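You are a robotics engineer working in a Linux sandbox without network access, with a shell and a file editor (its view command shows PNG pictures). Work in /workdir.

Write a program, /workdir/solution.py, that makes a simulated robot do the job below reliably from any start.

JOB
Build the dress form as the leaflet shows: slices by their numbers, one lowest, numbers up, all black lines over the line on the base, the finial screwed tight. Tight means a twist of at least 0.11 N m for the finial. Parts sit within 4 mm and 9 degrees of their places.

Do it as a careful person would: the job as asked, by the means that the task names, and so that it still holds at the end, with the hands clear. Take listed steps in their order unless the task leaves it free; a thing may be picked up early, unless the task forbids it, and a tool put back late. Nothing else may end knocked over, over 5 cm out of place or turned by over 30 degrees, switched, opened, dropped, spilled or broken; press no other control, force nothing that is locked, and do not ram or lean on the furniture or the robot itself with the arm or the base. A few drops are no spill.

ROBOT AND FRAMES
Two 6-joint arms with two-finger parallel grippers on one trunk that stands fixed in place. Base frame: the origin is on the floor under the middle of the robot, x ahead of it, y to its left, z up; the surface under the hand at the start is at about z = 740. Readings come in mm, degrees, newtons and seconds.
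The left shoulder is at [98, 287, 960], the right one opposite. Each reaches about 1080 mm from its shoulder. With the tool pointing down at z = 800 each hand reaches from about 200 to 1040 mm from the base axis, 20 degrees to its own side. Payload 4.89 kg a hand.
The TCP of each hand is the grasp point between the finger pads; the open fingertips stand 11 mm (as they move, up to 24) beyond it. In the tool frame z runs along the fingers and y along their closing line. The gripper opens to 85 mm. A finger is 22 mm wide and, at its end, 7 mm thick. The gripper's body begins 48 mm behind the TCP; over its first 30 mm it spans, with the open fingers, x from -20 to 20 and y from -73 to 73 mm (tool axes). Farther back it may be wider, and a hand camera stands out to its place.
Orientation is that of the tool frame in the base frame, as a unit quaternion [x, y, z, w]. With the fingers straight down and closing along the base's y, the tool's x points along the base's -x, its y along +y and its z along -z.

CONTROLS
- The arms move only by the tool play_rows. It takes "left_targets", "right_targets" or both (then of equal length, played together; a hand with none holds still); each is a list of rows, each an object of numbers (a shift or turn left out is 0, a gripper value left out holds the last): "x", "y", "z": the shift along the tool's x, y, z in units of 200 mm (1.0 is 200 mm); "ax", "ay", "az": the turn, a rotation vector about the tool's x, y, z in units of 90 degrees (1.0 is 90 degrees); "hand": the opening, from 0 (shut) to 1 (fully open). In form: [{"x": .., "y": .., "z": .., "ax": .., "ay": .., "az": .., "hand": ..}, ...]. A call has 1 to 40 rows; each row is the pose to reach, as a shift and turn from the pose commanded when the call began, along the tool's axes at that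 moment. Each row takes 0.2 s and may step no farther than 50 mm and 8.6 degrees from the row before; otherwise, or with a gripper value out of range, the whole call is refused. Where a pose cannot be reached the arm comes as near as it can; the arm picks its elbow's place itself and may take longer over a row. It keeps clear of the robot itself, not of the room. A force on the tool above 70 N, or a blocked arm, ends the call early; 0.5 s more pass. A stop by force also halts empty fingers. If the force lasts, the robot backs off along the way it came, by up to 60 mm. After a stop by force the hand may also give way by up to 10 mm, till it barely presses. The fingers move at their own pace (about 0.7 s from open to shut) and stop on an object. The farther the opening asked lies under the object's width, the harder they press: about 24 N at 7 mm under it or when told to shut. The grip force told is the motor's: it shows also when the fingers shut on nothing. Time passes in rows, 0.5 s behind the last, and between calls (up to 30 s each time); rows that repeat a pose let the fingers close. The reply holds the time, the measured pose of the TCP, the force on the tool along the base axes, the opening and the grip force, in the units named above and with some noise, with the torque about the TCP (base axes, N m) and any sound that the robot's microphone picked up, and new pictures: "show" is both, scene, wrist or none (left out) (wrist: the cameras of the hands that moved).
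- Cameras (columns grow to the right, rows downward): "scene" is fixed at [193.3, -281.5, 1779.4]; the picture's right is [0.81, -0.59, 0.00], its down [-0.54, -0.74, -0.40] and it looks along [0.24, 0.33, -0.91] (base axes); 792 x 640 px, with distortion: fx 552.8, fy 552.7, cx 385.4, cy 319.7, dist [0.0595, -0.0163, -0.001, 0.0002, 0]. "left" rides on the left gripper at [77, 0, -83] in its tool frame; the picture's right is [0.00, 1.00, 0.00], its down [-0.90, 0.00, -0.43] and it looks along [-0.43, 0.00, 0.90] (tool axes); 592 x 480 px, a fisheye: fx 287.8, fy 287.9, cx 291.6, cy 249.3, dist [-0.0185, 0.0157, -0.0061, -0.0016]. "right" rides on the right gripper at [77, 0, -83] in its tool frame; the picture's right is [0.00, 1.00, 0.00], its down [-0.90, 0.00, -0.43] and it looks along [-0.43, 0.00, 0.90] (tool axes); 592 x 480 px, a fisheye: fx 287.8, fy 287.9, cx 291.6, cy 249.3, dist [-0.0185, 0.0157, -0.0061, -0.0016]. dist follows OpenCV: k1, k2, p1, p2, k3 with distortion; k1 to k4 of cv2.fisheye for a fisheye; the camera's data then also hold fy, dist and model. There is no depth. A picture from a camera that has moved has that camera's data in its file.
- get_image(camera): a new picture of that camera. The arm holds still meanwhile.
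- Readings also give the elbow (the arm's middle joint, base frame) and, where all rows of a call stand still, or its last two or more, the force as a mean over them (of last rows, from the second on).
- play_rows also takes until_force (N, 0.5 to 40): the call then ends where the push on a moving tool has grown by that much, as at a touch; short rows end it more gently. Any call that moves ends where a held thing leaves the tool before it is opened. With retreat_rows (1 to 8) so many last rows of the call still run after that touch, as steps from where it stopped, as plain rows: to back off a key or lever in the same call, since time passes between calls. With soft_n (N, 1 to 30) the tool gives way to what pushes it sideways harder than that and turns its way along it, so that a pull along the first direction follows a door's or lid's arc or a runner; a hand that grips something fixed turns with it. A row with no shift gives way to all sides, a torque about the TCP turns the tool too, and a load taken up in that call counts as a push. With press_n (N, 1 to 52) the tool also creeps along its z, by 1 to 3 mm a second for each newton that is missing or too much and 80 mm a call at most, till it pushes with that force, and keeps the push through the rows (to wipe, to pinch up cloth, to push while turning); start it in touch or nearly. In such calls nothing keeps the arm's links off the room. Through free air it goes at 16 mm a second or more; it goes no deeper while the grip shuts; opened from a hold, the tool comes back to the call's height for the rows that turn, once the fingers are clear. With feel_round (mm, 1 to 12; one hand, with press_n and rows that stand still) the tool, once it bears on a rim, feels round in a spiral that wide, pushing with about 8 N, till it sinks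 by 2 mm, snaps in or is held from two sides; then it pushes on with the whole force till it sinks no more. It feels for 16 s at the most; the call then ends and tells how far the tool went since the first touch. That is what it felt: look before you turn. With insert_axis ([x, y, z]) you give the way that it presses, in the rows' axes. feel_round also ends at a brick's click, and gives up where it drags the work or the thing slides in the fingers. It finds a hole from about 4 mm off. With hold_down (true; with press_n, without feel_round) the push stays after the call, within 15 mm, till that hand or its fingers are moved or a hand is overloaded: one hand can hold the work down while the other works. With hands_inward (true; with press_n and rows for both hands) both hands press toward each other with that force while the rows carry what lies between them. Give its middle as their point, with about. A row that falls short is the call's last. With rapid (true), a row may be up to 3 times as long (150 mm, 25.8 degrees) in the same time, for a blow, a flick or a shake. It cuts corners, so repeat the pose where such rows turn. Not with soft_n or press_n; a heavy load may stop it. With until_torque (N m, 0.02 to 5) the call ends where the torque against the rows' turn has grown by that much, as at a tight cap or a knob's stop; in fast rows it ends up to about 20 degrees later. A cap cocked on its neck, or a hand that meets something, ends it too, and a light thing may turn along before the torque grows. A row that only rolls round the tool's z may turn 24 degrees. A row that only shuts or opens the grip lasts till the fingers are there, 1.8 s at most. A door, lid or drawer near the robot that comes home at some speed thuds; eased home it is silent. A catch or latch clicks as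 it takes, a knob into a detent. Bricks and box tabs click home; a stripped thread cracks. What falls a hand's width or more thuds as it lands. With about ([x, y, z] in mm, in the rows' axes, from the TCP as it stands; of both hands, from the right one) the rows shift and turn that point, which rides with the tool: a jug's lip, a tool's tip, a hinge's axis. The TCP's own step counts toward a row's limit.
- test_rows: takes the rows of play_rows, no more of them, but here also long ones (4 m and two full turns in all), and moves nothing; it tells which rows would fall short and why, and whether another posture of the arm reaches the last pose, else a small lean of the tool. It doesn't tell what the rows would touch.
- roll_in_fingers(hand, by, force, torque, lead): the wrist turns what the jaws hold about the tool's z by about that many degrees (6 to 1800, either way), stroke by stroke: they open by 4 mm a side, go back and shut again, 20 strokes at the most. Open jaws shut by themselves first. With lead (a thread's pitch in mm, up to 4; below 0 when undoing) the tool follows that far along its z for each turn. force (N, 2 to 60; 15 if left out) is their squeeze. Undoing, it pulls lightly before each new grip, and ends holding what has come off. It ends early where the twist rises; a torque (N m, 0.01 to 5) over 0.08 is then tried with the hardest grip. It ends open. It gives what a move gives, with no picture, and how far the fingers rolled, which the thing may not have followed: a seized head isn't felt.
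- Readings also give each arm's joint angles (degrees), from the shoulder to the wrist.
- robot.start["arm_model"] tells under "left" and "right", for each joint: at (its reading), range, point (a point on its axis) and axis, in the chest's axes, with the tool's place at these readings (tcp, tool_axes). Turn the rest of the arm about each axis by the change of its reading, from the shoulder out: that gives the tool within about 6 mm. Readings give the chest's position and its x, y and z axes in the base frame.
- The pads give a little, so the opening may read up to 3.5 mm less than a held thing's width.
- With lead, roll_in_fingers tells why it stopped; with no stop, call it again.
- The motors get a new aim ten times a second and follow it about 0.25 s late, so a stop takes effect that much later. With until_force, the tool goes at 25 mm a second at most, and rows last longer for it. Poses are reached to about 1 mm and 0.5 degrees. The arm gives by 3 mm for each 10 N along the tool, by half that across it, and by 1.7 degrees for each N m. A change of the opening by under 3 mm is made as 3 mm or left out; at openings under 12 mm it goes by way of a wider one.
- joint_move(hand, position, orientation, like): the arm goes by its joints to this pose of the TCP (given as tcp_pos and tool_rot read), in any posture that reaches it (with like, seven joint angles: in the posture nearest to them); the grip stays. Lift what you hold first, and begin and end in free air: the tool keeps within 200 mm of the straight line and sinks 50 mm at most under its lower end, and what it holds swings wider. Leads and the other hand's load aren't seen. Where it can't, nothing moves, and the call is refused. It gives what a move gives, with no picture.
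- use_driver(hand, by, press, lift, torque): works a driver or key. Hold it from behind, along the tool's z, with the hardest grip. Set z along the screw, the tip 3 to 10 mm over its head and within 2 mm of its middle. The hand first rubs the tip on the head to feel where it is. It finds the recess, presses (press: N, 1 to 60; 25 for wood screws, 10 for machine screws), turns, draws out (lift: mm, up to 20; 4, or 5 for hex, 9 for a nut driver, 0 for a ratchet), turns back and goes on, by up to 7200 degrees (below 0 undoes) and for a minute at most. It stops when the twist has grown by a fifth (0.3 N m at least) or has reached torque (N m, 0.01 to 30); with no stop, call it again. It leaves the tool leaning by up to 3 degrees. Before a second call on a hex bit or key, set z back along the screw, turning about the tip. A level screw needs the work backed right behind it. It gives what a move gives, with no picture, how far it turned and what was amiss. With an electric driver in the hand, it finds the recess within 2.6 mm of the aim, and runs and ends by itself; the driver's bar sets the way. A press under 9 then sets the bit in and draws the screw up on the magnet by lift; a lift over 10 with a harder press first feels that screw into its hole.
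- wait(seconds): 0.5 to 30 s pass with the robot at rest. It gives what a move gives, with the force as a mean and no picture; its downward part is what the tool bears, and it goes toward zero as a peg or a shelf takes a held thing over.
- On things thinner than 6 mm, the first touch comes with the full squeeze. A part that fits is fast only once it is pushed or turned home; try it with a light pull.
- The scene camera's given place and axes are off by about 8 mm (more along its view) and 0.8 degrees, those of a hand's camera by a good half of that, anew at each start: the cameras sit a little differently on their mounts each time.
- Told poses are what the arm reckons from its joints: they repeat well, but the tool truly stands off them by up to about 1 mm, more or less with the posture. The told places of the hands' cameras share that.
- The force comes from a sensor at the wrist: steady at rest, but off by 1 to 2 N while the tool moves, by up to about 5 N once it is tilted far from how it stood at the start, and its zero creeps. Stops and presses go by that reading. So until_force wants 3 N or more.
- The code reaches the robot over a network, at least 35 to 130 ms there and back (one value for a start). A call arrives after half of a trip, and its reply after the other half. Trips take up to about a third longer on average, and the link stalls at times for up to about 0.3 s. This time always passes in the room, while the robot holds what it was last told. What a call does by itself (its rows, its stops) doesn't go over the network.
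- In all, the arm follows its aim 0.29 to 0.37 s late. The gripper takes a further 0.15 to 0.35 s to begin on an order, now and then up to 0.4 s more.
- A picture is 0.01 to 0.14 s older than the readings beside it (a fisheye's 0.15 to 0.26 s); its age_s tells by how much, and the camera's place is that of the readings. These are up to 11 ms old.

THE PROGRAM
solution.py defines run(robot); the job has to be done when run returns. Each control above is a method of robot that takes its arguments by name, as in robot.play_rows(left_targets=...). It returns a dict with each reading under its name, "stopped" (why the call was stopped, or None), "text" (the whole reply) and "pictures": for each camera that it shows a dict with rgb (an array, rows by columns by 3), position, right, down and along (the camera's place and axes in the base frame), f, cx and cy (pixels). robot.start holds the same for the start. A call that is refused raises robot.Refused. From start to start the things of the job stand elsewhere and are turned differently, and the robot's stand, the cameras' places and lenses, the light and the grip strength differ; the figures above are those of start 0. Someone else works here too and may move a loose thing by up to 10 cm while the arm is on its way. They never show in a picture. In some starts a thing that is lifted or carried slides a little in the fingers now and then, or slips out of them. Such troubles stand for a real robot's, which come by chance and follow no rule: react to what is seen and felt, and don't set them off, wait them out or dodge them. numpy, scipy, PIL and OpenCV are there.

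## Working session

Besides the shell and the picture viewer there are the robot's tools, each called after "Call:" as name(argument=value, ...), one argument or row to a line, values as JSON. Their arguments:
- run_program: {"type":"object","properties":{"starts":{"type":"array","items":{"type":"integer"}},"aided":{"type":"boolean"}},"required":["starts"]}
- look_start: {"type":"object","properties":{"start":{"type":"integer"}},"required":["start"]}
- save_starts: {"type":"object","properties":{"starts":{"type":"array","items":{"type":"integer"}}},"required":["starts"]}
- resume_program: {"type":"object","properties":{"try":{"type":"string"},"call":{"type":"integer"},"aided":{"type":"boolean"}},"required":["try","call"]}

Start 0 reads:
clock: 0.0
left_tcp_pos: [630.0, 443.8, 1021.3]
left_tool_rot: [0.0, 1.0, 0.0, 0.0]
left_force: [0.0, 0.0, 0.0]
left_torque: [0.0, 0.0, 0.0]
left_grip_width: 85.2
left_finger_force: 0.1
left_joint angles: [-16.0, 10.8, 0.0, 96.1, 106.9, 90.0, -16.0]
left_elbow: [138.0, 435.0, 1377.0]
right_tcp_pos: [596.1, -163.0, 1069.5]
right_tool_rot: [-0.001, 1.0, 0.0, 0.0]
right_force: [0.0, 0.0, 0.0]
right_torque: [0.0, 0.0, 0.0]
right_grip_width: 85.2
right_finger_force: 0.1
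right_joint angles: [12.6, 12.6, 0.0, 86.8, 99.3, 90.0, 12.5]
right_elbow: [148.9, -393.0, 1374.9]
chest position: [-0.0, -0.1, 960.2]
chest axes: [[1.0, 0.0, 0.0], [0.0, 1.0, 0.0], [0.0, 0.0, 1.0]]
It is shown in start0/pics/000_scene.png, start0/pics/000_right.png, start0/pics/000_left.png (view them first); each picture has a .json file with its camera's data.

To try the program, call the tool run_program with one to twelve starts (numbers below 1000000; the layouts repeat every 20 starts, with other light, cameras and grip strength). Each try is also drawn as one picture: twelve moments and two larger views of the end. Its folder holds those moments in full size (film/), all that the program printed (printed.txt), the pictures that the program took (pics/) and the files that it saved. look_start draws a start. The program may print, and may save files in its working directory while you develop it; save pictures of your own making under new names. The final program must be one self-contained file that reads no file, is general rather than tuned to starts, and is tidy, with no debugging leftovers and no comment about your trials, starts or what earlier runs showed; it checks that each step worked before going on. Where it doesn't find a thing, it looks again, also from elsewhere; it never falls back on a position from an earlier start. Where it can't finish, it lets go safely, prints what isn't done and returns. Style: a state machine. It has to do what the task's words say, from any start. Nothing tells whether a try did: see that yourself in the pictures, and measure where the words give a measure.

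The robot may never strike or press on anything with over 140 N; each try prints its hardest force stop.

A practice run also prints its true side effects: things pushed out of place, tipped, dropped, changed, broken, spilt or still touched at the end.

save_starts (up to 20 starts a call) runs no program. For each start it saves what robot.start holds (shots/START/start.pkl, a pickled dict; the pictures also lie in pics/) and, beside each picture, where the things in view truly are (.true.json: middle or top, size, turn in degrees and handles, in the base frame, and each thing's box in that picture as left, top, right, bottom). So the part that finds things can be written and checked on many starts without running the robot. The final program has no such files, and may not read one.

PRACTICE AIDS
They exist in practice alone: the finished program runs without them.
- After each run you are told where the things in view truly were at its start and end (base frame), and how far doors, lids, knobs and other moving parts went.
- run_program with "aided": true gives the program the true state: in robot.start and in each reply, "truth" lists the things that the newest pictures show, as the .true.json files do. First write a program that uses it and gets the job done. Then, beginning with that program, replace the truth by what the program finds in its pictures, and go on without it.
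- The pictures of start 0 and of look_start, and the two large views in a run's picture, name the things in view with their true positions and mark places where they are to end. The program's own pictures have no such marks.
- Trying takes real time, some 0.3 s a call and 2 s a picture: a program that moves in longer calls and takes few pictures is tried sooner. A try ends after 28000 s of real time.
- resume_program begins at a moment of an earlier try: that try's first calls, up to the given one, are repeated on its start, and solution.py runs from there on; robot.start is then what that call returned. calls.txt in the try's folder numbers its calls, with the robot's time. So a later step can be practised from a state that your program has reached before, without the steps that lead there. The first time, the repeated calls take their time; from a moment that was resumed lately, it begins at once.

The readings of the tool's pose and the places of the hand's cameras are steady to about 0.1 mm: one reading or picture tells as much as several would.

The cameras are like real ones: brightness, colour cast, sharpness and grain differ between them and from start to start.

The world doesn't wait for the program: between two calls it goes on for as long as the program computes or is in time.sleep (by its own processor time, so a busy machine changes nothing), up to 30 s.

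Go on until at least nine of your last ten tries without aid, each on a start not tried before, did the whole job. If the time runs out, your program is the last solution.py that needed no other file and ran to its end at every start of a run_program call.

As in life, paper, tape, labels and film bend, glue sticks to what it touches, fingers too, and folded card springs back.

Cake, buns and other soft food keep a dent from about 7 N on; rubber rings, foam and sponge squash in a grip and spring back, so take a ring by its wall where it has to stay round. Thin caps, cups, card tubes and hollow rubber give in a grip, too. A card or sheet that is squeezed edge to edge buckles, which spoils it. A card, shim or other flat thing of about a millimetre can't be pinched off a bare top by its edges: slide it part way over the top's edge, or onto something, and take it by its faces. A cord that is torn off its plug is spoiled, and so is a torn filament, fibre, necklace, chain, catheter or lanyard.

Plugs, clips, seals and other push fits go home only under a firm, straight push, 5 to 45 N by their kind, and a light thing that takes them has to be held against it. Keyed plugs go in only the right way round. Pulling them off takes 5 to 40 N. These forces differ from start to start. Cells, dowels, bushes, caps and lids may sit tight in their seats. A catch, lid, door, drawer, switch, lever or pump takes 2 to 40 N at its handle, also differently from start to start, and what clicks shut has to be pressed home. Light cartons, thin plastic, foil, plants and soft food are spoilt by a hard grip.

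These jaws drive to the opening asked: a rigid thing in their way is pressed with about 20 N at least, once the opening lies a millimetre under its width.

```bash
cd /workdir && ls -laR . | head -50 && cat start0/pics/*.json; nproc; free -g; python3 -c "import cv2, scipy, numpy; print(cv2.__version__, scipy.__version__, numpy.__version__)"
```

```text
.:
total 16
drwxr-xr-x  4 agent agent 4096 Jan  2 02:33 .
drwxr-xr-x 22 root  root  4096 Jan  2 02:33 ..
drwxr-xr-x  2 agent agent 4096 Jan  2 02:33 pics
drwxr-xr-x  3 agent agent 4096 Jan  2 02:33 start0

./pics:
total 8
drwxr-xr-x 2 agent agent 4096 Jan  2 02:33 .
drwxr-xr-x 4 agent agent 4096 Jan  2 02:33 ..

./start0:
total 12
drwxr-xr-x 3 agent agent 4096 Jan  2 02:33 .
drwxr-xr-x 4 agent agent 4096 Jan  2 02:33 ..
drwxr-xr-x 2 agent agent 4096 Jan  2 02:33 pics

./start0/pics:
total 1488
drwxr-xr-x 2 agent agent   4096 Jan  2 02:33 .
drwxr-xr-x 3 agent agent   4096 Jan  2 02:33 ..
-rw-r--r-- 1 agent agent    271 Jan  1  1970 000_left.json
-rw-r--r-- 1 agent agent 427147 Jan  1  1970 000_left.png
-rw-r--r-- 1 agent agent    271 Jan  1  1970 000_right.json
-rw-r--r-- 1 agent agent 387872 Jan  1  1970 000_right.png
-rw-r--r-- 1 agent agent    275 Jan  1  1970 000_scene.json
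-rw-r--r-- 1 agent agent 680779 Jan  1  1970 000_scene.png
{"position": [553.0, 443.7, 1105.1], "right": [0.0001, 1.0, 0.0009], "down": [0.9029, -0.0005, 0.4298], "along": [0.4298, 0.0008, -0.9029], "f": 287.8, "cx": 291.6, "cy": 249.3, "fy": 287.9, "dist": [-0.0185, 0.0157, -0.0061, -0.0016], "model": "fisheye", "age_s": 0.164}{"position": [518.7, -163.4, 1151.7], "right": [-0.0009, 1.0, 0.001], "down": [0.9027, 0.0003, 0.4304], "along": [0.4304, 0.0013, -0.9027], "f": 287.8, "cx": 291.6, "cy": 249.3, "fy": 287.9, "dist": [-0.0185, 0.0157, -0.0061, -0.0016], "model": "fisheye", "age_s": 0.248}{"position": [193.3, -281.5, 1779.4], "right": [0.8078, -0.5895, 0.0], "down": [-0.5391, -0.7387, -0.4047], "along": [0.2386, 0.3269, -0.9145], "f": 552.8, "cx": 385.4, "cy": 319.7, "fy": 552.7, "dist": [0.0595, -0.0163, -0.001, 0.0002, 0], "model": "radial", "age_s": 0.097}2
               total        used        free      shared  buff/cache   available
Mem:               3           0           3           0           0           3
Swap:              0           0           0
4.12.0 1.16.1 2.3.5
```

View /workdir/start0/pics/000_scene.png

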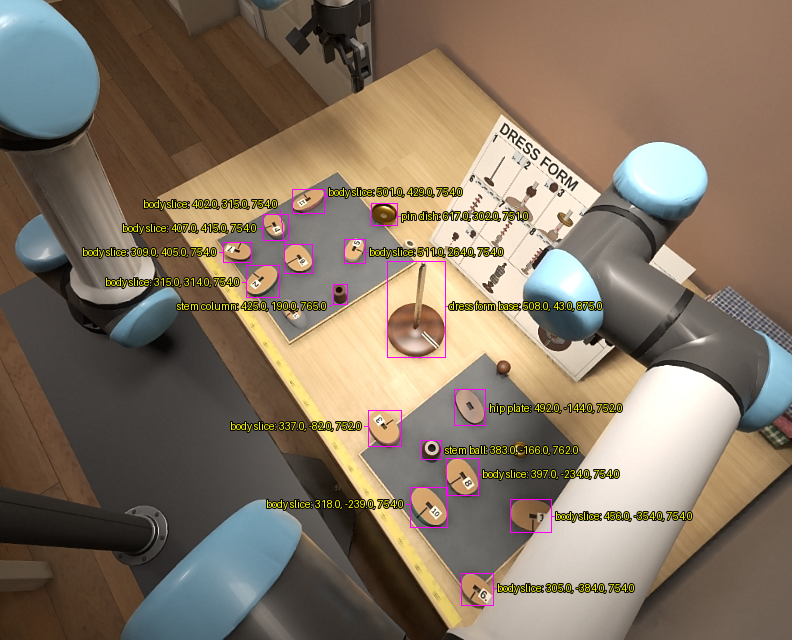

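View /workdir/start0/pics/000_right.png

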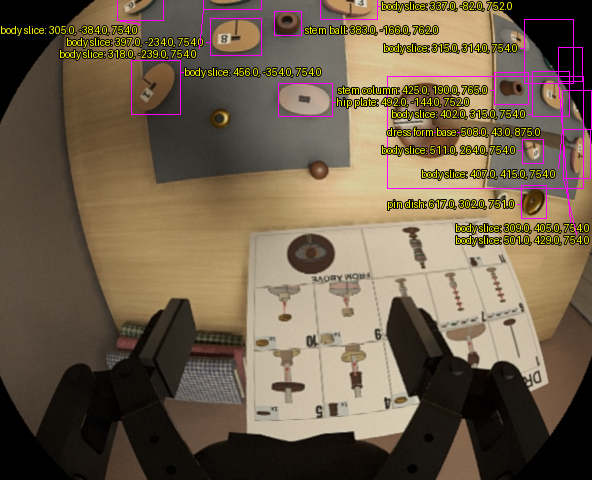

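View /workdir/start0/pics/000_left.png

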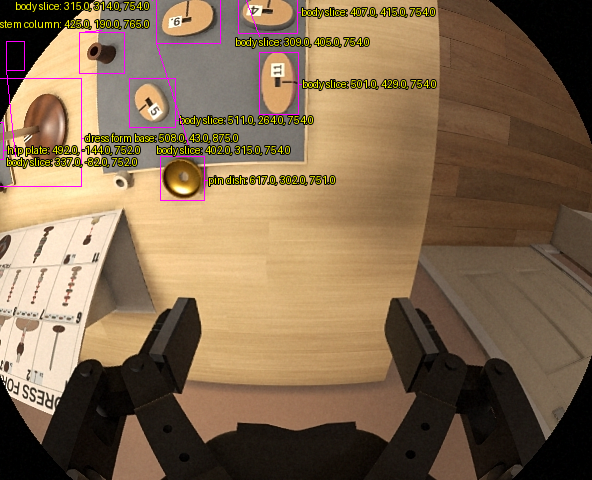

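Call:
save_starts(
  starts=[0,1,2,3,4,5,6,7,8,9,10,11,12,13,14,15,16,17,18,19],
)

```text
shots/0: start.pkl, pics/000_scene.true.json, pics/000_right.true.json, pics/000_left.true.json
shots/1: start.pkl, pics/000_scene.true.json, pics/000_right.true.json, pics/000_left.true.json
shots/2: start.pkl, pics/000_scene.true.json, pics/000_right.true.json, pics/000_left.true.json
shots/3: start.pkl, pics/000_scene.true.json, pics/000_right.true.json, pics/000_left.true.json
shots/4: start.pkl, pics/000_scene.true.json, pics/000_right.true.json, pics/000_left.true.json
shots/5: start.pkl, pics/000_scene.true.json, pics/000_right.true.json, pics/000_left.true.json
shots/6: start.pkl, pics/000_scene.true.json, pics/000_right.true.json, pics/000_left.true.json
shots/7: start.pkl, pics/000_scene.true.json, pics/000_right.true.json, pics/000_left.true.json
shots/8: start.pkl, pics/000_scene.true.json, pics/000_right.true.json, pics/000_left.true.json
shots/9: start.pkl, pics/000_scene.true.json, pics/000_right.true.json, pics/000_left.true.json
shots/10: start.pkl, pics/000_scene.true.json, pics/000_right.true.json, pics/000_left.true.json
shots/11: start.pkl, pics/000_scene.true.json, pics/000_right.true.json, pics/000_left.true.json
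shots/12: start.pkl, pics/000_scene.true.json, pics/000_right.true.json, pics/000_left.true.json
shots/13: start.pkl, pics/000_scene.true.json, pics/000_right.true.json, pics/000_left.true.json
shots/14: start.pkl, pics/000_scene.true.json, pics/000_right.true.json, pics/000_left.true.json
shots/15: start.pkl, pics/000_scene.true.json, pics/000_right.true.json, pics/000_left.true.json
shots/16: start.pkl, pics/000_scene.true.json, pics/000_right.true.json, pics/000_left.true.json
shots/17: start.pkl, pics/000_scene.true.json, pics/000_right.true.json, pics/000_left.true.json
shots/18: start.pkl, pics/000_scene.true.json, pics/000_right.true.json, pics/000_left.true.json
shots/19: start.pkl, pics/000_scene.true.json, pics/000_right.true.json, pics/000_left.true.json
```

```bash
cd /workdir && ls -R shots/0; cat shots/0/pics/000_scene.true.json; echo; python3 -c "
import pickle
s=pickle.load(open('shots/0/start.pkl','rb'))
for k,v in s.items():
    if k=='pictures':
        for c,p in v.items(): print(c,{a:(b if a!='rgb' else b.shape) for a,b in p.items()})
    else: print(k,':',v)
"
```

```text
shots/0:
pics
start.pkl

shots/0/pics:
000_left.json
000_left.png
000_left.true.json
000_right.json
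000_right.png
000_right.true.json
000_scene.json
000_scene.png
000_scene.true.json
{"time_s": 0.0, "things": [{"name": "dress form base", "centre": [508.0, 43.0, 875.0], "size": [116.0, 116.0, 270.0], "yaw": 11.0, "tilt": 0, "foot_top_z": [740.0, 1010.0], "box": [387, 261, 445, 357]}, {"name": "stem ball", "centre": [383.0, -166.0, 762.0], "size": [35.0, 35.0, 28.0], "yaw": 92.0, "tilt": 0, "foot_top_z": [748.0, 776.0], "box": [421, 440, 441, 459]}, {"name": "pin dish", "centre": [617.0, 302.0, 751.0], "size": [57.0, 57.0, 12.0], "yaw": -160.0, "tilt": 12, "foot_top_z": [737.0, 764.0], "box": [371, 203, 397, 225]}, {"name": "stem column", "centre": [425.0, 190.0, 765.0], "size": [28.0, 28.0, 35.0], "yaw": 7.0, "tilt": 0, "foot_top_z": [748.0, 783.0], "box": [333, 284, 347, 304]}, {"name": "hip plate", "centre": [492.0, -144.0, 752.0], "size": [70.0, 44.0, 9.0], "yaw": 82.0, "tilt": 0, "foot_top_z": [748.0, 757.0], "box": [454, 389, 485, 425]}, {"name": "body slice", "centre": [456.0, -354.0, 754.0], "size": [76.0, 50.0, 12.0], "yaw": -44.0, "tilt": 0, "foot_top_z": [748.0, 760.0], "box": [510, 499, 551, 532]}, {"name": "body slice", "centre": [315.0, 314.0, 754.0], "size": [76.0, 50.0, 12.0], "yaw": -165.0, "tilt": 0, "foot_top_z": [748.0, 760.0], "box": [246, 265, 279, 297]}, {"name": "body slice", "centre": [337.0, -82.0, 752.0], "size": [74.0, 49.0, 12.0], "yaw": 90.0, "tilt": 10, "foot_top_z": [740.0, 765.0], "box": [368, 410, 401, 446]}, {"name": "body slice", "centre": [407.0, 415.0, 754.0], "size": [68.0, 45.0, 12.0], "yaw": -98.0, "tilt": 0, "foot_top_z": [748.0, 760.0], "box": [263, 214, 288, 240]}, {"name": "body slice", "centre": [511.0, 264.0, 754.0], "size": [59.0, 40.0, 12.0], "yaw": 31.0, "tilt": 0, "foot_top_z": [748.0, 760.0], "box": [344, 239, 365, 263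]}, {"name": "body slice", "centre": [305.0, -384.0, 754.0], "size": [54.0, 36.0, 12.0], "yaw": -74.0, "tilt": 0, "foot_top_z": [748.0, 760.0], "box": [461, 573, 493, 605]}, {"name": "body slice", "centre": [309.0, 405.0, 754.0], "size": [59.0, 40.0, 12.0], "yaw": 127.0, "tilt": 0, "foot_top_z": [748.0, 760.0], "box": [223, 242, 251, 262]}, {"name": "body slice", "centre": [397.0, -234.0, 754.0], "size": [65.0, 48.0, 12.0], "yaw": -93.0, "tilt": 0, "foot_top_z": [748.0, 760.0], "box": [446, 458, 478, 495]}, {"name": "body slice", "centre": [402.0, 315.0, 754.0], "size": [68.0, 51.0, 12.0], "yaw": -91.0, "tilt": 0, "foot_top_z": [748.0, 760.0], "box": [284, 244, 312, 273]}, {"name": "body slice", "centre": [318.0, -239.0, 754.0], "size": [71.0, 50.0, 12.0], "yaw": -84.0, "tilt": 0, "foot_top_z": [748.0, 760.0], "box": [410, 487, 447, 527]}, {"name": "body slice", "centre": [501.0, 429.0, 754.0], "size": [78.0, 44.0, 12.0], "yaw": -180.0, "tilt": 0, "foot_top_z": [748.0, 760.0], "box": [292, 189, 324, 213]}]}
stopped : None
text : clock: 0.0
left_tcp_pos: [630.0, 443.8, 1021.3]
left_tool_rot: [0.0, 1.0, 0.0, 0.0]
left_force: [0.0, 0.0, 0.0]
left_torque: [0.0, 0.0, 0.0]
left_grip_width: 85.2
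left_finger_force: 0.1
left_joint angles: [-16.0, 10.8, 0.0, 96.1, 106.9, 90.0, -16.0]
left_elbow: [138.0, 435.0, 1377.0]
right_tcp_pos: [596.1, -163.0, 1069.5]
right_tool_rot: [-0.001, 1.0, 0.0, 0.0]
right_force: [0.0, 0.0, 0.0]
right_torque: [0.0, 0.0, 0.0]
right_grip_width: 85.2
right_finger_force: 0.1
right_joint angles: [12.6, 12.6, 0.0, 86.8, 99.3, 90.0, 12.5]
right_elbow: [148.9, -393.0, 1374.9]
chest position: [-0.0, -0.1, 960.2]
chest axes: [[1.0, 0.0, 0.0], [0.0, 1.0, 0.0], [0.0, 0.0, 1.0]]
clock : 0.0
left_tcp_pos : [630.0, 443.8, 1021.3]
left_tool_rot : [0.0, 1.0, 0.0, 0.0]
left_force : [0.0, 0.0, 0.0]
left_torque : [0.0, 0.0, 0.0]
left_grip_width : 85.2
left_finger_force : 0.1
left_joint angles : [-16.0, 10.8, 0.0, 96.1, 106.9, 90.0, -16.0]
left_elbow : [138.0, 435.0, 1377.0]
right_tcp_pos : [596.1, -163.0, 1069.5]
right_tool_rot : [-0.001, 1.0, 0.0, 0.0]
right_force : [0.0, 0.0, 0.0]
right_torque : [0.0, 0.0, 0.0]
right_grip_width : 85.2
right_finger_force : 0.1
right_joint angles : [12.6, 12.6, 0.0, 86.8, 99.3, 90.0, 12.5]
right_elbow : [148.9, -393.0, 1374.9]
chest position : [-0.0, -0.1, 960.2]
chest axes : [[1.0, 0.0, 0.0], [0.0, 1.0, 0.0], [0.0, 0.0, 1.0]]
scene {'position': array([ 193.3, -281.5, 1779.4]), 'right': array([ 0.8078, -0.5895,  0.    ]), 'down': array([-0.5391, -0.7387, -0.4047]), 'along': array([ 0.2386,  0.3269, -0.9145]), 'f': 552.8, 'cx': 385.4, 'cy': 319.7, 'fy': 552.7, 'dist': array([ 0.0595, -0.0163, -0.001 ,  0.0002,  0.    ]), 'model': 'radial', 'age_s': 0.097, 'rgb': (640, 792, 3)}
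right {'position': array([ 518.7, -163.4, 1151.7]), 'right': array([-9.e-04,  1.e+00,  1.e-03]), 'down': array([9.027e-01, 3.000e-04, 4.304e-01]), 'along': array([ 0.4304,  0.0013, -0.9027]), 'f': 287.8, 'cx': 291.6, 'cy': 249.3, 'fy': 287.9, 'dist': array([-0.0185,  0.0157, -0.0061, -0.0016]), 'model': 'fisheye', 'age_s': 0.248, 'rgb': (480, 592, 3)}
left {'position': array([ 553. ,  443.7, 1105.1]), 'right': array([1.e-04, 1.e+00, 9.e-04]), 'down': array([ 9.029e-01, -5.000e-04,  4.298e-01]), 'along': array([ 4.298e-01,  8.000e-04, -9.029e-01]), 'f': 287.8, 'cx': 291.6, 'cy': 249.3, 'fy': 287.9, 'dist': array([-0.0185,  0.0157, -0.0061, -0.0016]), 'model': 'fisheye', 'age_s': 0.164, 'rgb': (480, 592, 3)}
arm_model : {'left': {'at': [-16.0, 10.78, 0.0, 96.14, 106.9, 90.0, -15.99], 'range': [[-170.0, 170.0], [-95.0, 112.0], [0.0, 0.0], [2.0, 164.0], [-66.0, 273.0], [-170.0, 170.0], [-175.0, 175.0]], 'point': [[60.0, 420.0, 0.0], [98.0, 287.3, 0.0], [98.0, 287.3, 0.0], [138.4, 435.2, 417.5], [498.9, 538.6, 303.4], [533.9, 416.5, 303.4], [630.0, 444.0, 203.4]], 'axis': [[0.0, 0.0, -1.0], [-0.2756, 0.9613, 0.0], [0.0, 0.0, 0.0], [-0.2756, 0.9613, 0.0], [0.2756, -0.9613, 0.0], [0.9613, 0.2756, -0.0003], [0.0003, 0.0001, 1.0]], 'slides': [False, False, False, False, False, False, False], 'tcp': [629.9, 444.0, 61.3], 'tool_axes': [[-1.0, -0.0002, 0.0003], [-0.0002, 1.0, -0.0001], [-0.0003, -0.0001, -1.0]]}, 'right': {'at': [12.59, 12.57, 0.0, 86.76, 99.33, 90.01, 12.54], 'range': [[-170.0, 170.0], [-95.0, 112.0], [0.0, 0.0], [2.0, 164.0], [-66.0, 273.0], [-170.0, 170.0], [-175.0, 175.0]], 'point': [[60.0, -420.0, 0.0], [29.9, -285.3, 0.0], [29.9, -285.3, 0.0], [148.7, -393.0, 414.8], [526.2, -308.7, 351.3], [498.5, -184.7, 351.3], [596.2, -162.9, 251.3]], 'axis': [[0.0, 0.0, 1.0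], [-0.218, 0.9759, 0.0], [0.0, 0.0, 0.0], [-0.218, 0.9759, 0.0], [0.218, -0.9759, 0.0], [-0.9759, -0.218, -0.0002], [0.0002, -0.0001, -1.0]], 'slides': [False, False, False, False, False, False, False], 'tcp': [596.2, -162.9, 109.3], 'tool_axes': [[-1.0, -0.001, -0.0002], [-0.001, 1.0, -0.0001], [0.0002, -0.0001, -1.0]]}}
```

View /workdir/shots/0/pics/000_scene.png

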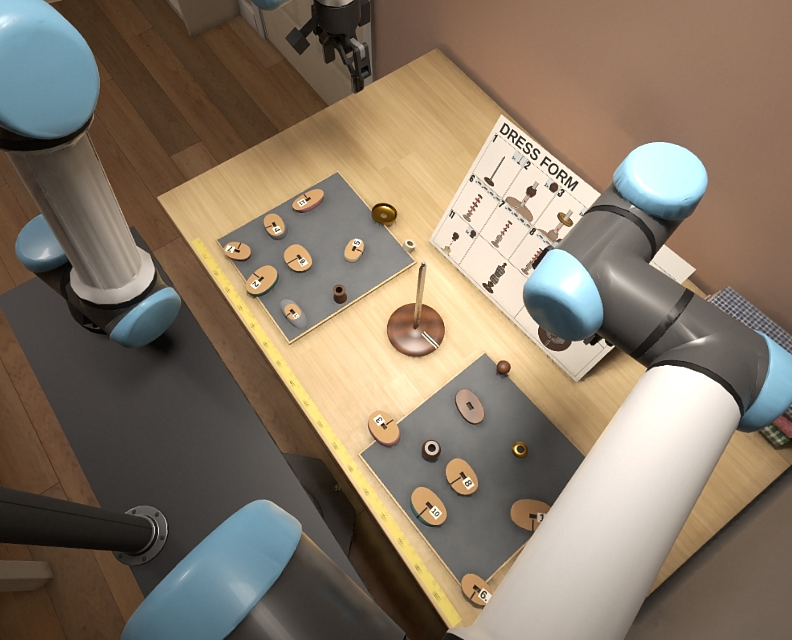

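```bash
cd /workdir && mkdir -p tmp && python3 -c "
import cv2, numpy as np
for g in range(5):
    ims=[cv2.imread(f'shots/{i}/pics/000_scene.png') for i in range(g*4,g*4+4)]
    print([i.shape for i in ims])
    ims=[cv2.resize(i,(792,640)) for i in ims]
    cv2.imwrite(f'tmp/m{g}.png',np.vstack([np.hstack(ims[:2]),np.hstack(ims[2:])]))
"
python3 - <<'E'
import json
for s in range(20):
    seen={}
    for c in ['scene','left','right']:
        for t in json.load(open(f'/workdir/shots/{s}/pics/000_{c}.true.json'))['things']:
            seen[(t['name'],tuple(t['centre']))]=t
    print('START',s,len(seen))
    if s<4:
      for k,t in seen.items(): print('  ',{a:b for a,b in t.items() if a!='box'})
    else:
      print('  ',[ (k[0],k[1],t['tilt']) for k,t in seen.items() if k[0]!='body slice' or t['tilt']])
E
```

```text
[(640, 792, 3), (640, 792, 3), (640, 792, 3), (640, 792, 3)]
[(640, 792, 3), (640, 792, 3), (640, 792, 3), (640, 792, 3)]
[(640, 792, 3), (640, 792, 3), (640, 792, 3), (640, 792, 3)]
[(640, 792, 3), (640, 792, 3), (640, 792, 3), (640, 792, 3)]
[(640, 792, 3), (640, 792, 3), (640, 792, 3), (640, 792, 3)]
START 0 16
   {'name': 'dress form base', 'centre': [508.0, 43.0, 875.0], 'size': [116.0, 116.0, 270.0], 'yaw': 11.0, 'tilt': 0, 'foot_top_z': [740.0, 1010.0]}
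   {'name': 'stem ball', 'centre': [383.0, -166.0, 762.0], 'size': [35.0, 35.0, 28.0], 'yaw': 92.0, 'tilt': 0, 'foot_top_z': [748.0, 776.0]}
   {'name': 'pin dish', 'centre': [617.0, 302.0, 751.0], 'size': [57.0, 57.0, 12.0], 'yaw': -160.0, 'tilt': 12, 'foot_top_z': [737.0, 764.0]}
   {'name': 'stem column', 'centre': [425.0, 190.0, 765.0], 'size': [28.0, 28.0, 35.0], 'yaw': 7.0, 'tilt': 0, 'foot_top_z': [748.0, 783.0]}
   {'name': 'hip plate', 'centre': [492.0, -144.0, 752.0], 'size': [70.0, 44.0, 9.0], 'yaw': 82.0, 'tilt': 0, 'foot_top_z': [748.0, 757.0]}
   {'name': 'body slice', 'centre': [456.0, -354.0, 754.0], 'size': [76.0, 50.0, 12.0], 'yaw': -44.0, 'tilt': 0, 'foot_top_z': [748.0, 760.0]}
   {'name': 'body slice', 'centre': [315.0, 314.0, 754.0], 'size': [76.0, 50.0, 12.0], 'yaw': -165.0, 'tilt': 0, 'foot_top_z': [748.0, 760.0]}
   {'name': 'body slice', 'centre': [337.0, -82.0, 752.0], 'size': [74.0, 49.0, 12.0], 'yaw': 90.0, 'tilt': 10, 'foot_top_z': [740.0, 765.0]}
   {'name': 'body slice', 'centre': [407.0, 415.0, 754.0], 'size': [68.0, 45.0, 12.0], 'yaw': -98.0, 'tilt': 0, 'foot_top_z': [748.0, 760.0]}
   {'name': 'body slice', 'centre': [511.0, 264.0, 754.0], 'size': [59.0, 40.0, 12.0], 'yaw': 31.0, 'tilt': 0, 'foot_top_z': [748.0, 760.0]}
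   {'name': 'body slice', 'centre': [305.0, -384.0, 754.0], 'size': [54.0, 36.0, 12.0], 'yaw': -74.0, 'tilt': 0, 'foot_top_z': [748.0, 760.0]}
   {'name': 'body slice', 'centre': [309.0, 405.0, 754.0], 'size': [59.0, 40.0, 12.0], 'yaw': 127.0, 'tilt': 0, 'foot_top_z': [748.0, 760.0]}
   {'name': 'body slice', 'centre': [397.0, -234.0, 754.0], 'size': [65.0, 48.0, 12.0], 'yaw': -93.0, 'tilt': 0, 'foot_top_z': [748.0, 760.0]}
   {'name': 'body slice', 'centre': [402.0, 315.0, 754.0], 'size': [68.0, 51.0, 12.0], 'yaw': -91.0, 'tilt': 0, 'foot_top_z': [748.0, 760.0]}
   {'name': 'body slice', 'centre': [318.0, -239.0, 754.0], 'size': [71.0, 50.0, 12.0], 'yaw': -84.0, 'tilt': 0, 'foot_top_z': [748.0, 760.0]}
   {'name': 'body slice', 'centre': [501.0, 429.0, 754.0], 'size': [78.0, 44.0, 12.0], 'yaw': -180.0, 'tilt': 0, 'foot_top_z': [748.0, 760.0]}
START 1 16
   {'name': 'dress form base', 'centre': [493.0, -96.0, 875.0], 'size': [116.0, 116.0, 270.0], 'yaw': -58.0, 'tilt': 0, 'foot_top_z': [740.0, 1010.0]}
   {'name': 'stem ball', 'centre': [395.0, -305.0, 762.0], 'size': [35.0, 35.0, 28.0], 'yaw': -135.0, 'tilt': 0, 'foot_top_z': [748.0, 776.0]}
   {'name': 'pin dish', 'centre': [521.0, 180.0, 754.0], 'size': [57.0, 57.0, 12.0], 'yaw': 32.0, 'tilt': 0, 'foot_top_z': [748.0, 760.0]}
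   {'name': 'stem column', 'centre': [554.0, 279.0, 765.0], 'size': [28.0, 28.0, 35.0], 'yaw': -148.0, 'tilt': 0, 'foot_top_z': [748.0, 783.0]}
   {'name': 'hip plate', 'centre': [478.0, -233.0, 750.0], 'size': [70.0, 44.0, 9.0], 'yaw': -179.0, 'tilt': 17, 'foot_top_z': [739.0, 762.0]}
   {'name': 'body slice', 'centre': [436.0, -511.0, 754.0], 'size': [76.0, 50.0, 12.0], 'yaw': 8.0, 'tilt': 0, 'foot_top_z': [748.0, 760.0]}
   {'name': 'body slice', 'centre': [290.0, 150.0, 754.0], 'size': [76.0, 50.0, 12.0], 'yaw': -85.0, 'tilt': 0, 'foot_top_z': [748.0, 760.0]}
   {'name': 'body slice', 'centre': [316.0, -239.0, 752.0], 'size': [74.0, 49.0, 12.0], 'yaw': 74.0, 'tilt': 9, 'foot_top_z': [739.0, 765.0]}
   {'name': 'body slice', 'centre': [380.0, 259.0, 754.0], 'size': [68.0, 45.0, 12.0], 'yaw': -96.0, 'tilt': 0, 'foot_top_z': [748.0, 760.0]}
   {'name': 'body slice', 'centre': [460.0, 87.0, 754.0], 'size': [59.0, 40.0, 12.0], 'yaw': 23.0, 'tilt': 0, 'foot_top_z': [748.0, 760.0]}
   {'name': 'body slice', 'centre': [309.0, -514.0, 754.0], 'size': [54.0, 36.0, 12.0], 'yaw': -148.0, 'tilt': 0, 'foot_top_z': [748.0, 760.0]}
   {'name': 'body slice', 'centre': [302.0, 273.0, 754.0], 'size': [59.0, 40.0, 12.0], 'yaw': -172.0, 'tilt': 0, 'foot_top_z': [748.0, 760.0]}
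   {'name': 'body slice', 'centre': [431.0, -424.0, 754.0], 'size': [65.0, 48.0, 12.0], 'yaw': -115.0, 'tilt': 0, 'foot_top_z': [748.0, 760.0]}
   {'name': 'body slice', 'centre': [378.0, 159.0, 754.0], 'size': [68.0, 51.0, 12.0], 'yaw': -89.0, 'tilt': 0, 'foot_top_z': [748.0, 760.0]}
   {'name': 'body slice', 'centre': [319.0, -400.0, 754.0], 'size': [71.0, 50.0, 12.0], 'yaw': -83.0, 'tilt': 0, 'foot_top_z': [748.0, 760.0]}
   {'name': 'body slice', 'centre': [454.0, 319.0, 752.0], 'size': [78.0, 44.0, 12.0], 'yaw': -66.0, 'tilt': 10, 'foot_top_z': [738.0, 766.0]}
START 2 16
   {'name': 'dress form base', 'centre': [437.0, -11.0, 875.0], 'size': [116.0, 116.0, 270.0], 'yaw': -89.0, 'tilt': 0, 'foot_top_z': [740.0, 1010.0]}
   {'name': 'stem ball', 'centre': [453.0, -228.0, 762.0], 'size': [35.0, 35.0, 28.0], 'yaw': 115.0, 'tilt': 0, 'foot_top_z': [748.0, 776.0]}
   {'name': 'pin dish', 'centre': [446.0, 261.0, 754.0], 'size': [57.0, 57.0, 12.0], 'yaw': 140.0, 'tilt': 0, 'foot_top_z': [748.0, 760.0]}
   {'name': 'stem column', 'centre': [363.0, 177.0, 765.0], 'size': [28.0, 28.0, 35.0], 'yaw': -85.0, 'tilt': 0, 'foot_top_z': [748.0, 783.0]}
   {'name': 'hip plate', 'centre': [449.0, -140.0, 752.0], 'size': [70.0, 44.0, 9.0], 'yaw': -55.0, 'tilt': 0, 'foot_top_z': [748.0, 757.0]}
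   {'name': 'body slice', 'centre': [415.0, -432.0, 753.0], 'size': [76.0, 50.0, 12.0], 'yaw': 79.0, 'tilt': 11, 'foot_top_z': [739.0, 767.0]}
   {'name': 'body slice', 'centre': [271.0, 271.0, 754.0], 'size': [76.0, 50.0, 12.0], 'yaw': -87.0, 'tilt': 0, 'foot_top_z': [748.0, 760.0]}
   {'name': 'body slice', 'centre': [286.0, -152.0, 754.0], 'size': [74.0, 49.0, 12.0], 'yaw': -154.0, 'tilt': 0, 'foot_top_z': [748.0, 760.0]}
   {'name': 'body slice', 'centre': [372.0, 406.0, 754.0], 'size': [68.0, 45.0, 12.0], 'yaw': 90.0, 'tilt': 0, 'foot_top_z': [748.0, 760.0]}
   {'name': 'body slice', 'centre': [407.0, 110.0, 751.0], 'size': [59.0, 40.0, 12.0], 'yaw': 45.0, 'tilt': 12, 'foot_top_z': [738.0, 765.0]}
   {'name': 'body slice', 'centre': [272.0, -380.0, 754.0], 'size': [54.0, 36.0, 12.0], 'yaw': -168.0, 'tilt': 0, 'foot_top_z': [748.0, 760.0]}
   {'name': 'body slice', 'centre': [274.0, 402.0, 754.0], 'size': [59.0, 40.0, 12.0], 'yaw': -111.0, 'tilt': 0, 'foot_top_z': [748.0, 760.0]}
   {'name': 'body slice', 'centre': [361.0, -279.0, 754.0], 'size': [65.0, 48.0, 12.0], 'yaw': -95.0, 'tilt': 0, 'foot_top_z': [748.0, 760.0]}
   {'name': 'body slice', 'centre': [344.0, 269.0, 754.0], 'size': [68.0, 51.0, 12.0], 'yaw': -92.0, 'tilt': 0, 'foot_top_z': [748.0, 760.0]}
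   {'name': 'body slice', 'centre': [282.0, -282.0, 754.0], 'size': [71.0, 50.0, 12.0], 'yaw': -86.0, 'tilt': 0, 'foot_top_z': [748.0, 760.0]}
   {'name': 'body slice', 'centre': [470.0, 375.0, 754.0], 'size': [78.0, 44.0, 12.0], 'yaw': 148.0, 'tilt': 0, 'foot_top_z': [748.0, 760.0]}
START 3 16
   {'name': 'dress form base', 'centre': [489.0, -95.0, 875.0], 'size': [116.0, 116.0, 270.0], 'yaw': -87.0, 'tilt': 0, 'foot_top_z': [740.0, 1010.0]}
   {'name': 'stem ball', 'centre': [354.0, -285.0, 762.0], 'size': [35.0, 35.0, 28.0], 'yaw': -91.0, 'tilt': 0, 'foot_top_z': [748.0, 776.0]}
   {'name': 'pin dish', 'centre': [465.0, 175.0, 754.0], 'size': [57.0, 57.0, 12.0], 'yaw': -68.0, 'tilt': 0, 'foot_top_z': [748.0, 760.0]}
   {'name': 'stem column', 'centre': [384.0, 1.0, 761.0], 'size': [28.0, 28.0, 35.0], 'yaw': 29.0, 'tilt': 18, 'foot_top_z': [738.0, 784.0]}
   {'name': 'hip plate', 'centre': [466.0, -275.0, 752.0], 'size': [70.0, 44.0, 9.0], 'yaw': 75.0, 'tilt': 0, 'foot_top_z': [748.0, 757.0]}
   {'name': 'body slice', 'centre': [399.0, -477.0, 754.0], 'size': [76.0, 50.0, 12.0], 'yaw': 33.0, 'tilt': 0, 'foot_top_z': [748.0, 760.0]}
   {'name': 'body slice', 'centre': [280.0, 157.0, 754.0], 'size': [76.0, 50.0, 12.0], 'yaw': -81.0, 'tilt': 0, 'foot_top_z': [748.0, 760.0]}
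   {'name': 'body slice', 'centre': [273.0, -262.0, 754.0], 'size': [74.0, 49.0, 12.0], 'yaw': 121.0, 'tilt': 0, 'foot_top_z': [748.0, 760.0]}
   {'name': 'body slice', 'centre': [340.0, 315.0, 752.0], 'size': [68.0, 45.0, 12.0], 'yaw': -178.0, 'tilt': 18, 'foot_top_z': [739.0, 766.0]}
   {'name': 'body slice', 'centre': [435.0, 95.0, 754.0], 'size': [59.0, 40.0, 12.0], 'yaw': -177.0, 'tilt': 0, 'foot_top_z': [748.0, 760.0]}
   {'name': 'body slice', 'centre': [286.0, -490.0, 754.0], 'size': [54.0, 36.0, 12.0], 'yaw': -84.0, 'tilt': 0, 'foot_top_z': [748.0, 760.0]}
   {'name': 'body slice', 'centre': [269.0, 256.0, 754.0], 'size': [59.0, 40.0, 12.0], 'yaw': -84.0, 'tilt': 0, 'foot_top_z': [748.0, 760.0]}
   {'name': 'body slice', 'centre': [367.0, -362.0, 754.0], 'size': [65.0, 48.0, 12.0], 'yaw': 168.0, 'tilt': 0, 'foot_top_z': [748.0, 760.0]}
   {'name': 'body slice', 'centre': [352.0, 163.0, 754.0], 'size': [68.0, 51.0, 12.0], 'yaw': -87.0, 'tilt': 0, 'foot_top_z': [748.0, 760.0]}
   {'name': 'body slice', 'centre': [277.0, -390.0, 754.0], 'size': [71.0, 50.0, 12.0], 'yaw': -84.0, 'tilt': 0, 'foot_top_z': [748.0, 760.0]}
   {'name': 'body slice', 'centre': [440.0, 267.0, 754.0], 'size': [78.0, 44.0, 12.0], 'yaw': -33.0, 'tilt': 0, 'foot_top_z': [748.0, 760.0]}
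START 4 16
   [('dress form base', (464.0, -147.0, 875.0), 0), ('stem ball', (443.0, -568.0, 762.0), 0), ('pin dish', (503.0, 117.0, 754.0), 0), ('stem column', (524.0, 11.0, 765.0), 0), ('hip plate', (482.0, -316.0, 752.0), 0), ('body slice', (246.0, -300.0, 754.0), 13), ('body slice', (487.0, 265.0, 753.0), 15)]
START 5 16
   [('dress form base', (432.0, -73.0, 875.0), 0), ('stem ball', (370.0, -247.0, 762.0), 0), ('pin dish', (426.0, 226.0, 754.0), 0), ('stem column', (497.0, 180.0, 765.0), 0), ('hip plate', (463.0, -245.0, 752.0), 0)]
START 6 16
   [('dress form base', (716.0, -65.0, 875.0), 0), ('stem ball', (743.0, -212.0, 762.0), 0), ('pin dish', (821.0, 227.0, 754.0), 0), ('stem column', (634.0, 103.0, 765.0), 0), ('hip plate', (715.0, -273.0, 752.0), 0)]
START 7 16
   [('dress form base', (577.0, -3.0, 875.0), 0), ('stem ball', (476.0, -188.0, 762.0), 0), ('pin dish', (626.0, 294.0, 754.0), 0), ('stem column', (453.0, 191.0, 765.0), 0), ('hip plate', (659.0, -239.0, 751.0), 15), ('body slice', (352.0, -421.0, 752.0), 15)]
START 8 16
   [('dress form base', (466.0, -74.0, 875.0), 0), ('stem ball', (448.0, -432.0, 762.0), 0), ('pin dish', (469.0, 214.0, 754.0), 0), ('stem column', (363.0, 133.0, 765.0), 0), ('hip plate', (409.0, -211.0, 752.0), 0), ('body slice', (311.0, 371.0, 752.0), 14)]
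START 9 16
   [('dress form base', (670.0, -77.0, 875.0), 0), ('stem ball', (574.0, -195.0, 762.0), 0), ('pin dish', (738.0, 285.0, 754.0), 0), ('stem column', (570.0, 79.0, 765.0), 0), ('hip plate', (644.0, -271.0, 752.0), 0), ('body slice', (575.0, 369.0, 753.0), 12), ('body slice', (674.0, 373.0, 754.0), 14)]
START 10 16
   [('dress form base', (571.0, -117.0, 875.0), 0), ('stem ball', (621.0, -296.0, 762.0), 0), ('pin dish', (649.0, 169.0, 754.0), 0), ('stem column', (690.0, 24.0, 753.0), 94), ('hip plate', (471.0, -243.0, 752.0), 0), ('body slice', (448.0, -511.0, 753.0), 13), ('body slice', (570.0, 21.0, 753.0), 14)]
START 11 16
   [('dress form base', (490.0, -22.0, 875.0), 0), ('stem ball', (554.0, -218.0, 762.0), 0), ('pin dish', (597.0, 314.0, 754.0), 0), ('stem column', (633.0, 137.0, 753.0), 94), ('hip plate', (473.0, -180.0, 752.0), 0)]
START 12 16
   [('dress form base', (531.0, -79.0, 875.0), 0), ('stem ball', (603.0, -276.0, 762.0), 0), ('pin dish', (617.0, 293.0, 754.0), 0), ('stem column', (659.0, 96.0, 761.0), 19), ('hip plate', (556.0, -195.0, 752.0), 0), ('body slice', (458.0, 359.0, 753.0), 14)]
START 13 16
   [('dress form base', (677.0, -21.0, 875.0), 0), ('stem ball', (654.0, -454.0, 762.0), 0), ('pin dish', (638.0, 231.0, 754.0), 0), ('stem column', (584.0, 153.0, 765.0), 0), ('hip plate', (640.0, -178.0, 752.0), 14)]
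START 14 16
   [('dress form base', (693.0, 12.0, 875.0), 0), ('stem ball', (608.0, -119.0, 757.0), 17), ('pin dish', (697.0, 269.0, 754.0), 0), ('stem column', (579.0, 207.0, 765.0), 0), ('hip plate', (624.0, -220.0, 752.0), 0), ('body slice', (617.0, -434.0, 753.0), 12)]
START 15 16
   [('dress form base', (458.0, -28.0, 875.0), 0), ('stem ball', (385.0, -176.0, 756.0), 72), ('pin dish', (615.0, 201.0, 751.0), 13), ('stem column', (404.0, 146.0, 765.0), 0), ('hip plate', (504.0, -277.0, 752.0), 0)]
START 16 16
   [('dress form base', (536.0, -52.0, 875.0), 0), ('stem ball', (422.0, -183.0, 762.0), 0), ('pin dish', (476.0, 211.0, 754.0), 0), ('stem column', (534.0, 148.0, 765.0), 0), ('hip plate', (516.0, -185.0, 752.0), 0), ('body slice', (422.0, -485.0, 751.0), 10), ('body slice', (307.0, -485.0, 750.0), 15)]
START 17 16
   [('dress form base', (679.0, -19.0, 875.0), 0), ('stem ball', (689.0, -149.0, 762.0), 0), ('pin dish', (807.0, 272.0, 754.0), 0), ('stem column', (618.0, 107.0, 765.0), 0), ('hip plate', (711.0, -383.0, 752.0), 0), ('body slice', (523.0, -126.0, 753.0), 14), ('body slice', (612.0, 402.0, 752.0), 12)]
START 18 16
   [('dress form base', (436.0, -52.0, 875.0), 0), ('stem ball', (356.0, -225.0, 762.0), 0), ('pin dish', (434.0, 210.0, 754.0), 0), ('stem column', (518.0, 167.0, 765.0), 0), ('hip plate', (442.0, -191.0, 752.0), 0), ('body slice', (396.0, -479.0, 752.0), 14)]
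START 19 16
   [('dress form base', (479.0, -56.0, 875.0), 0), ('stem ball', (483.0, -241.0, 762.0), 0), ('pin dish', (530.0, 233.0, 754.0), 0), ('stem column', (561.0, 100.0, 765.0), 0), ('hip plate', (469.0, -464.0, 752.0), 0)]
```

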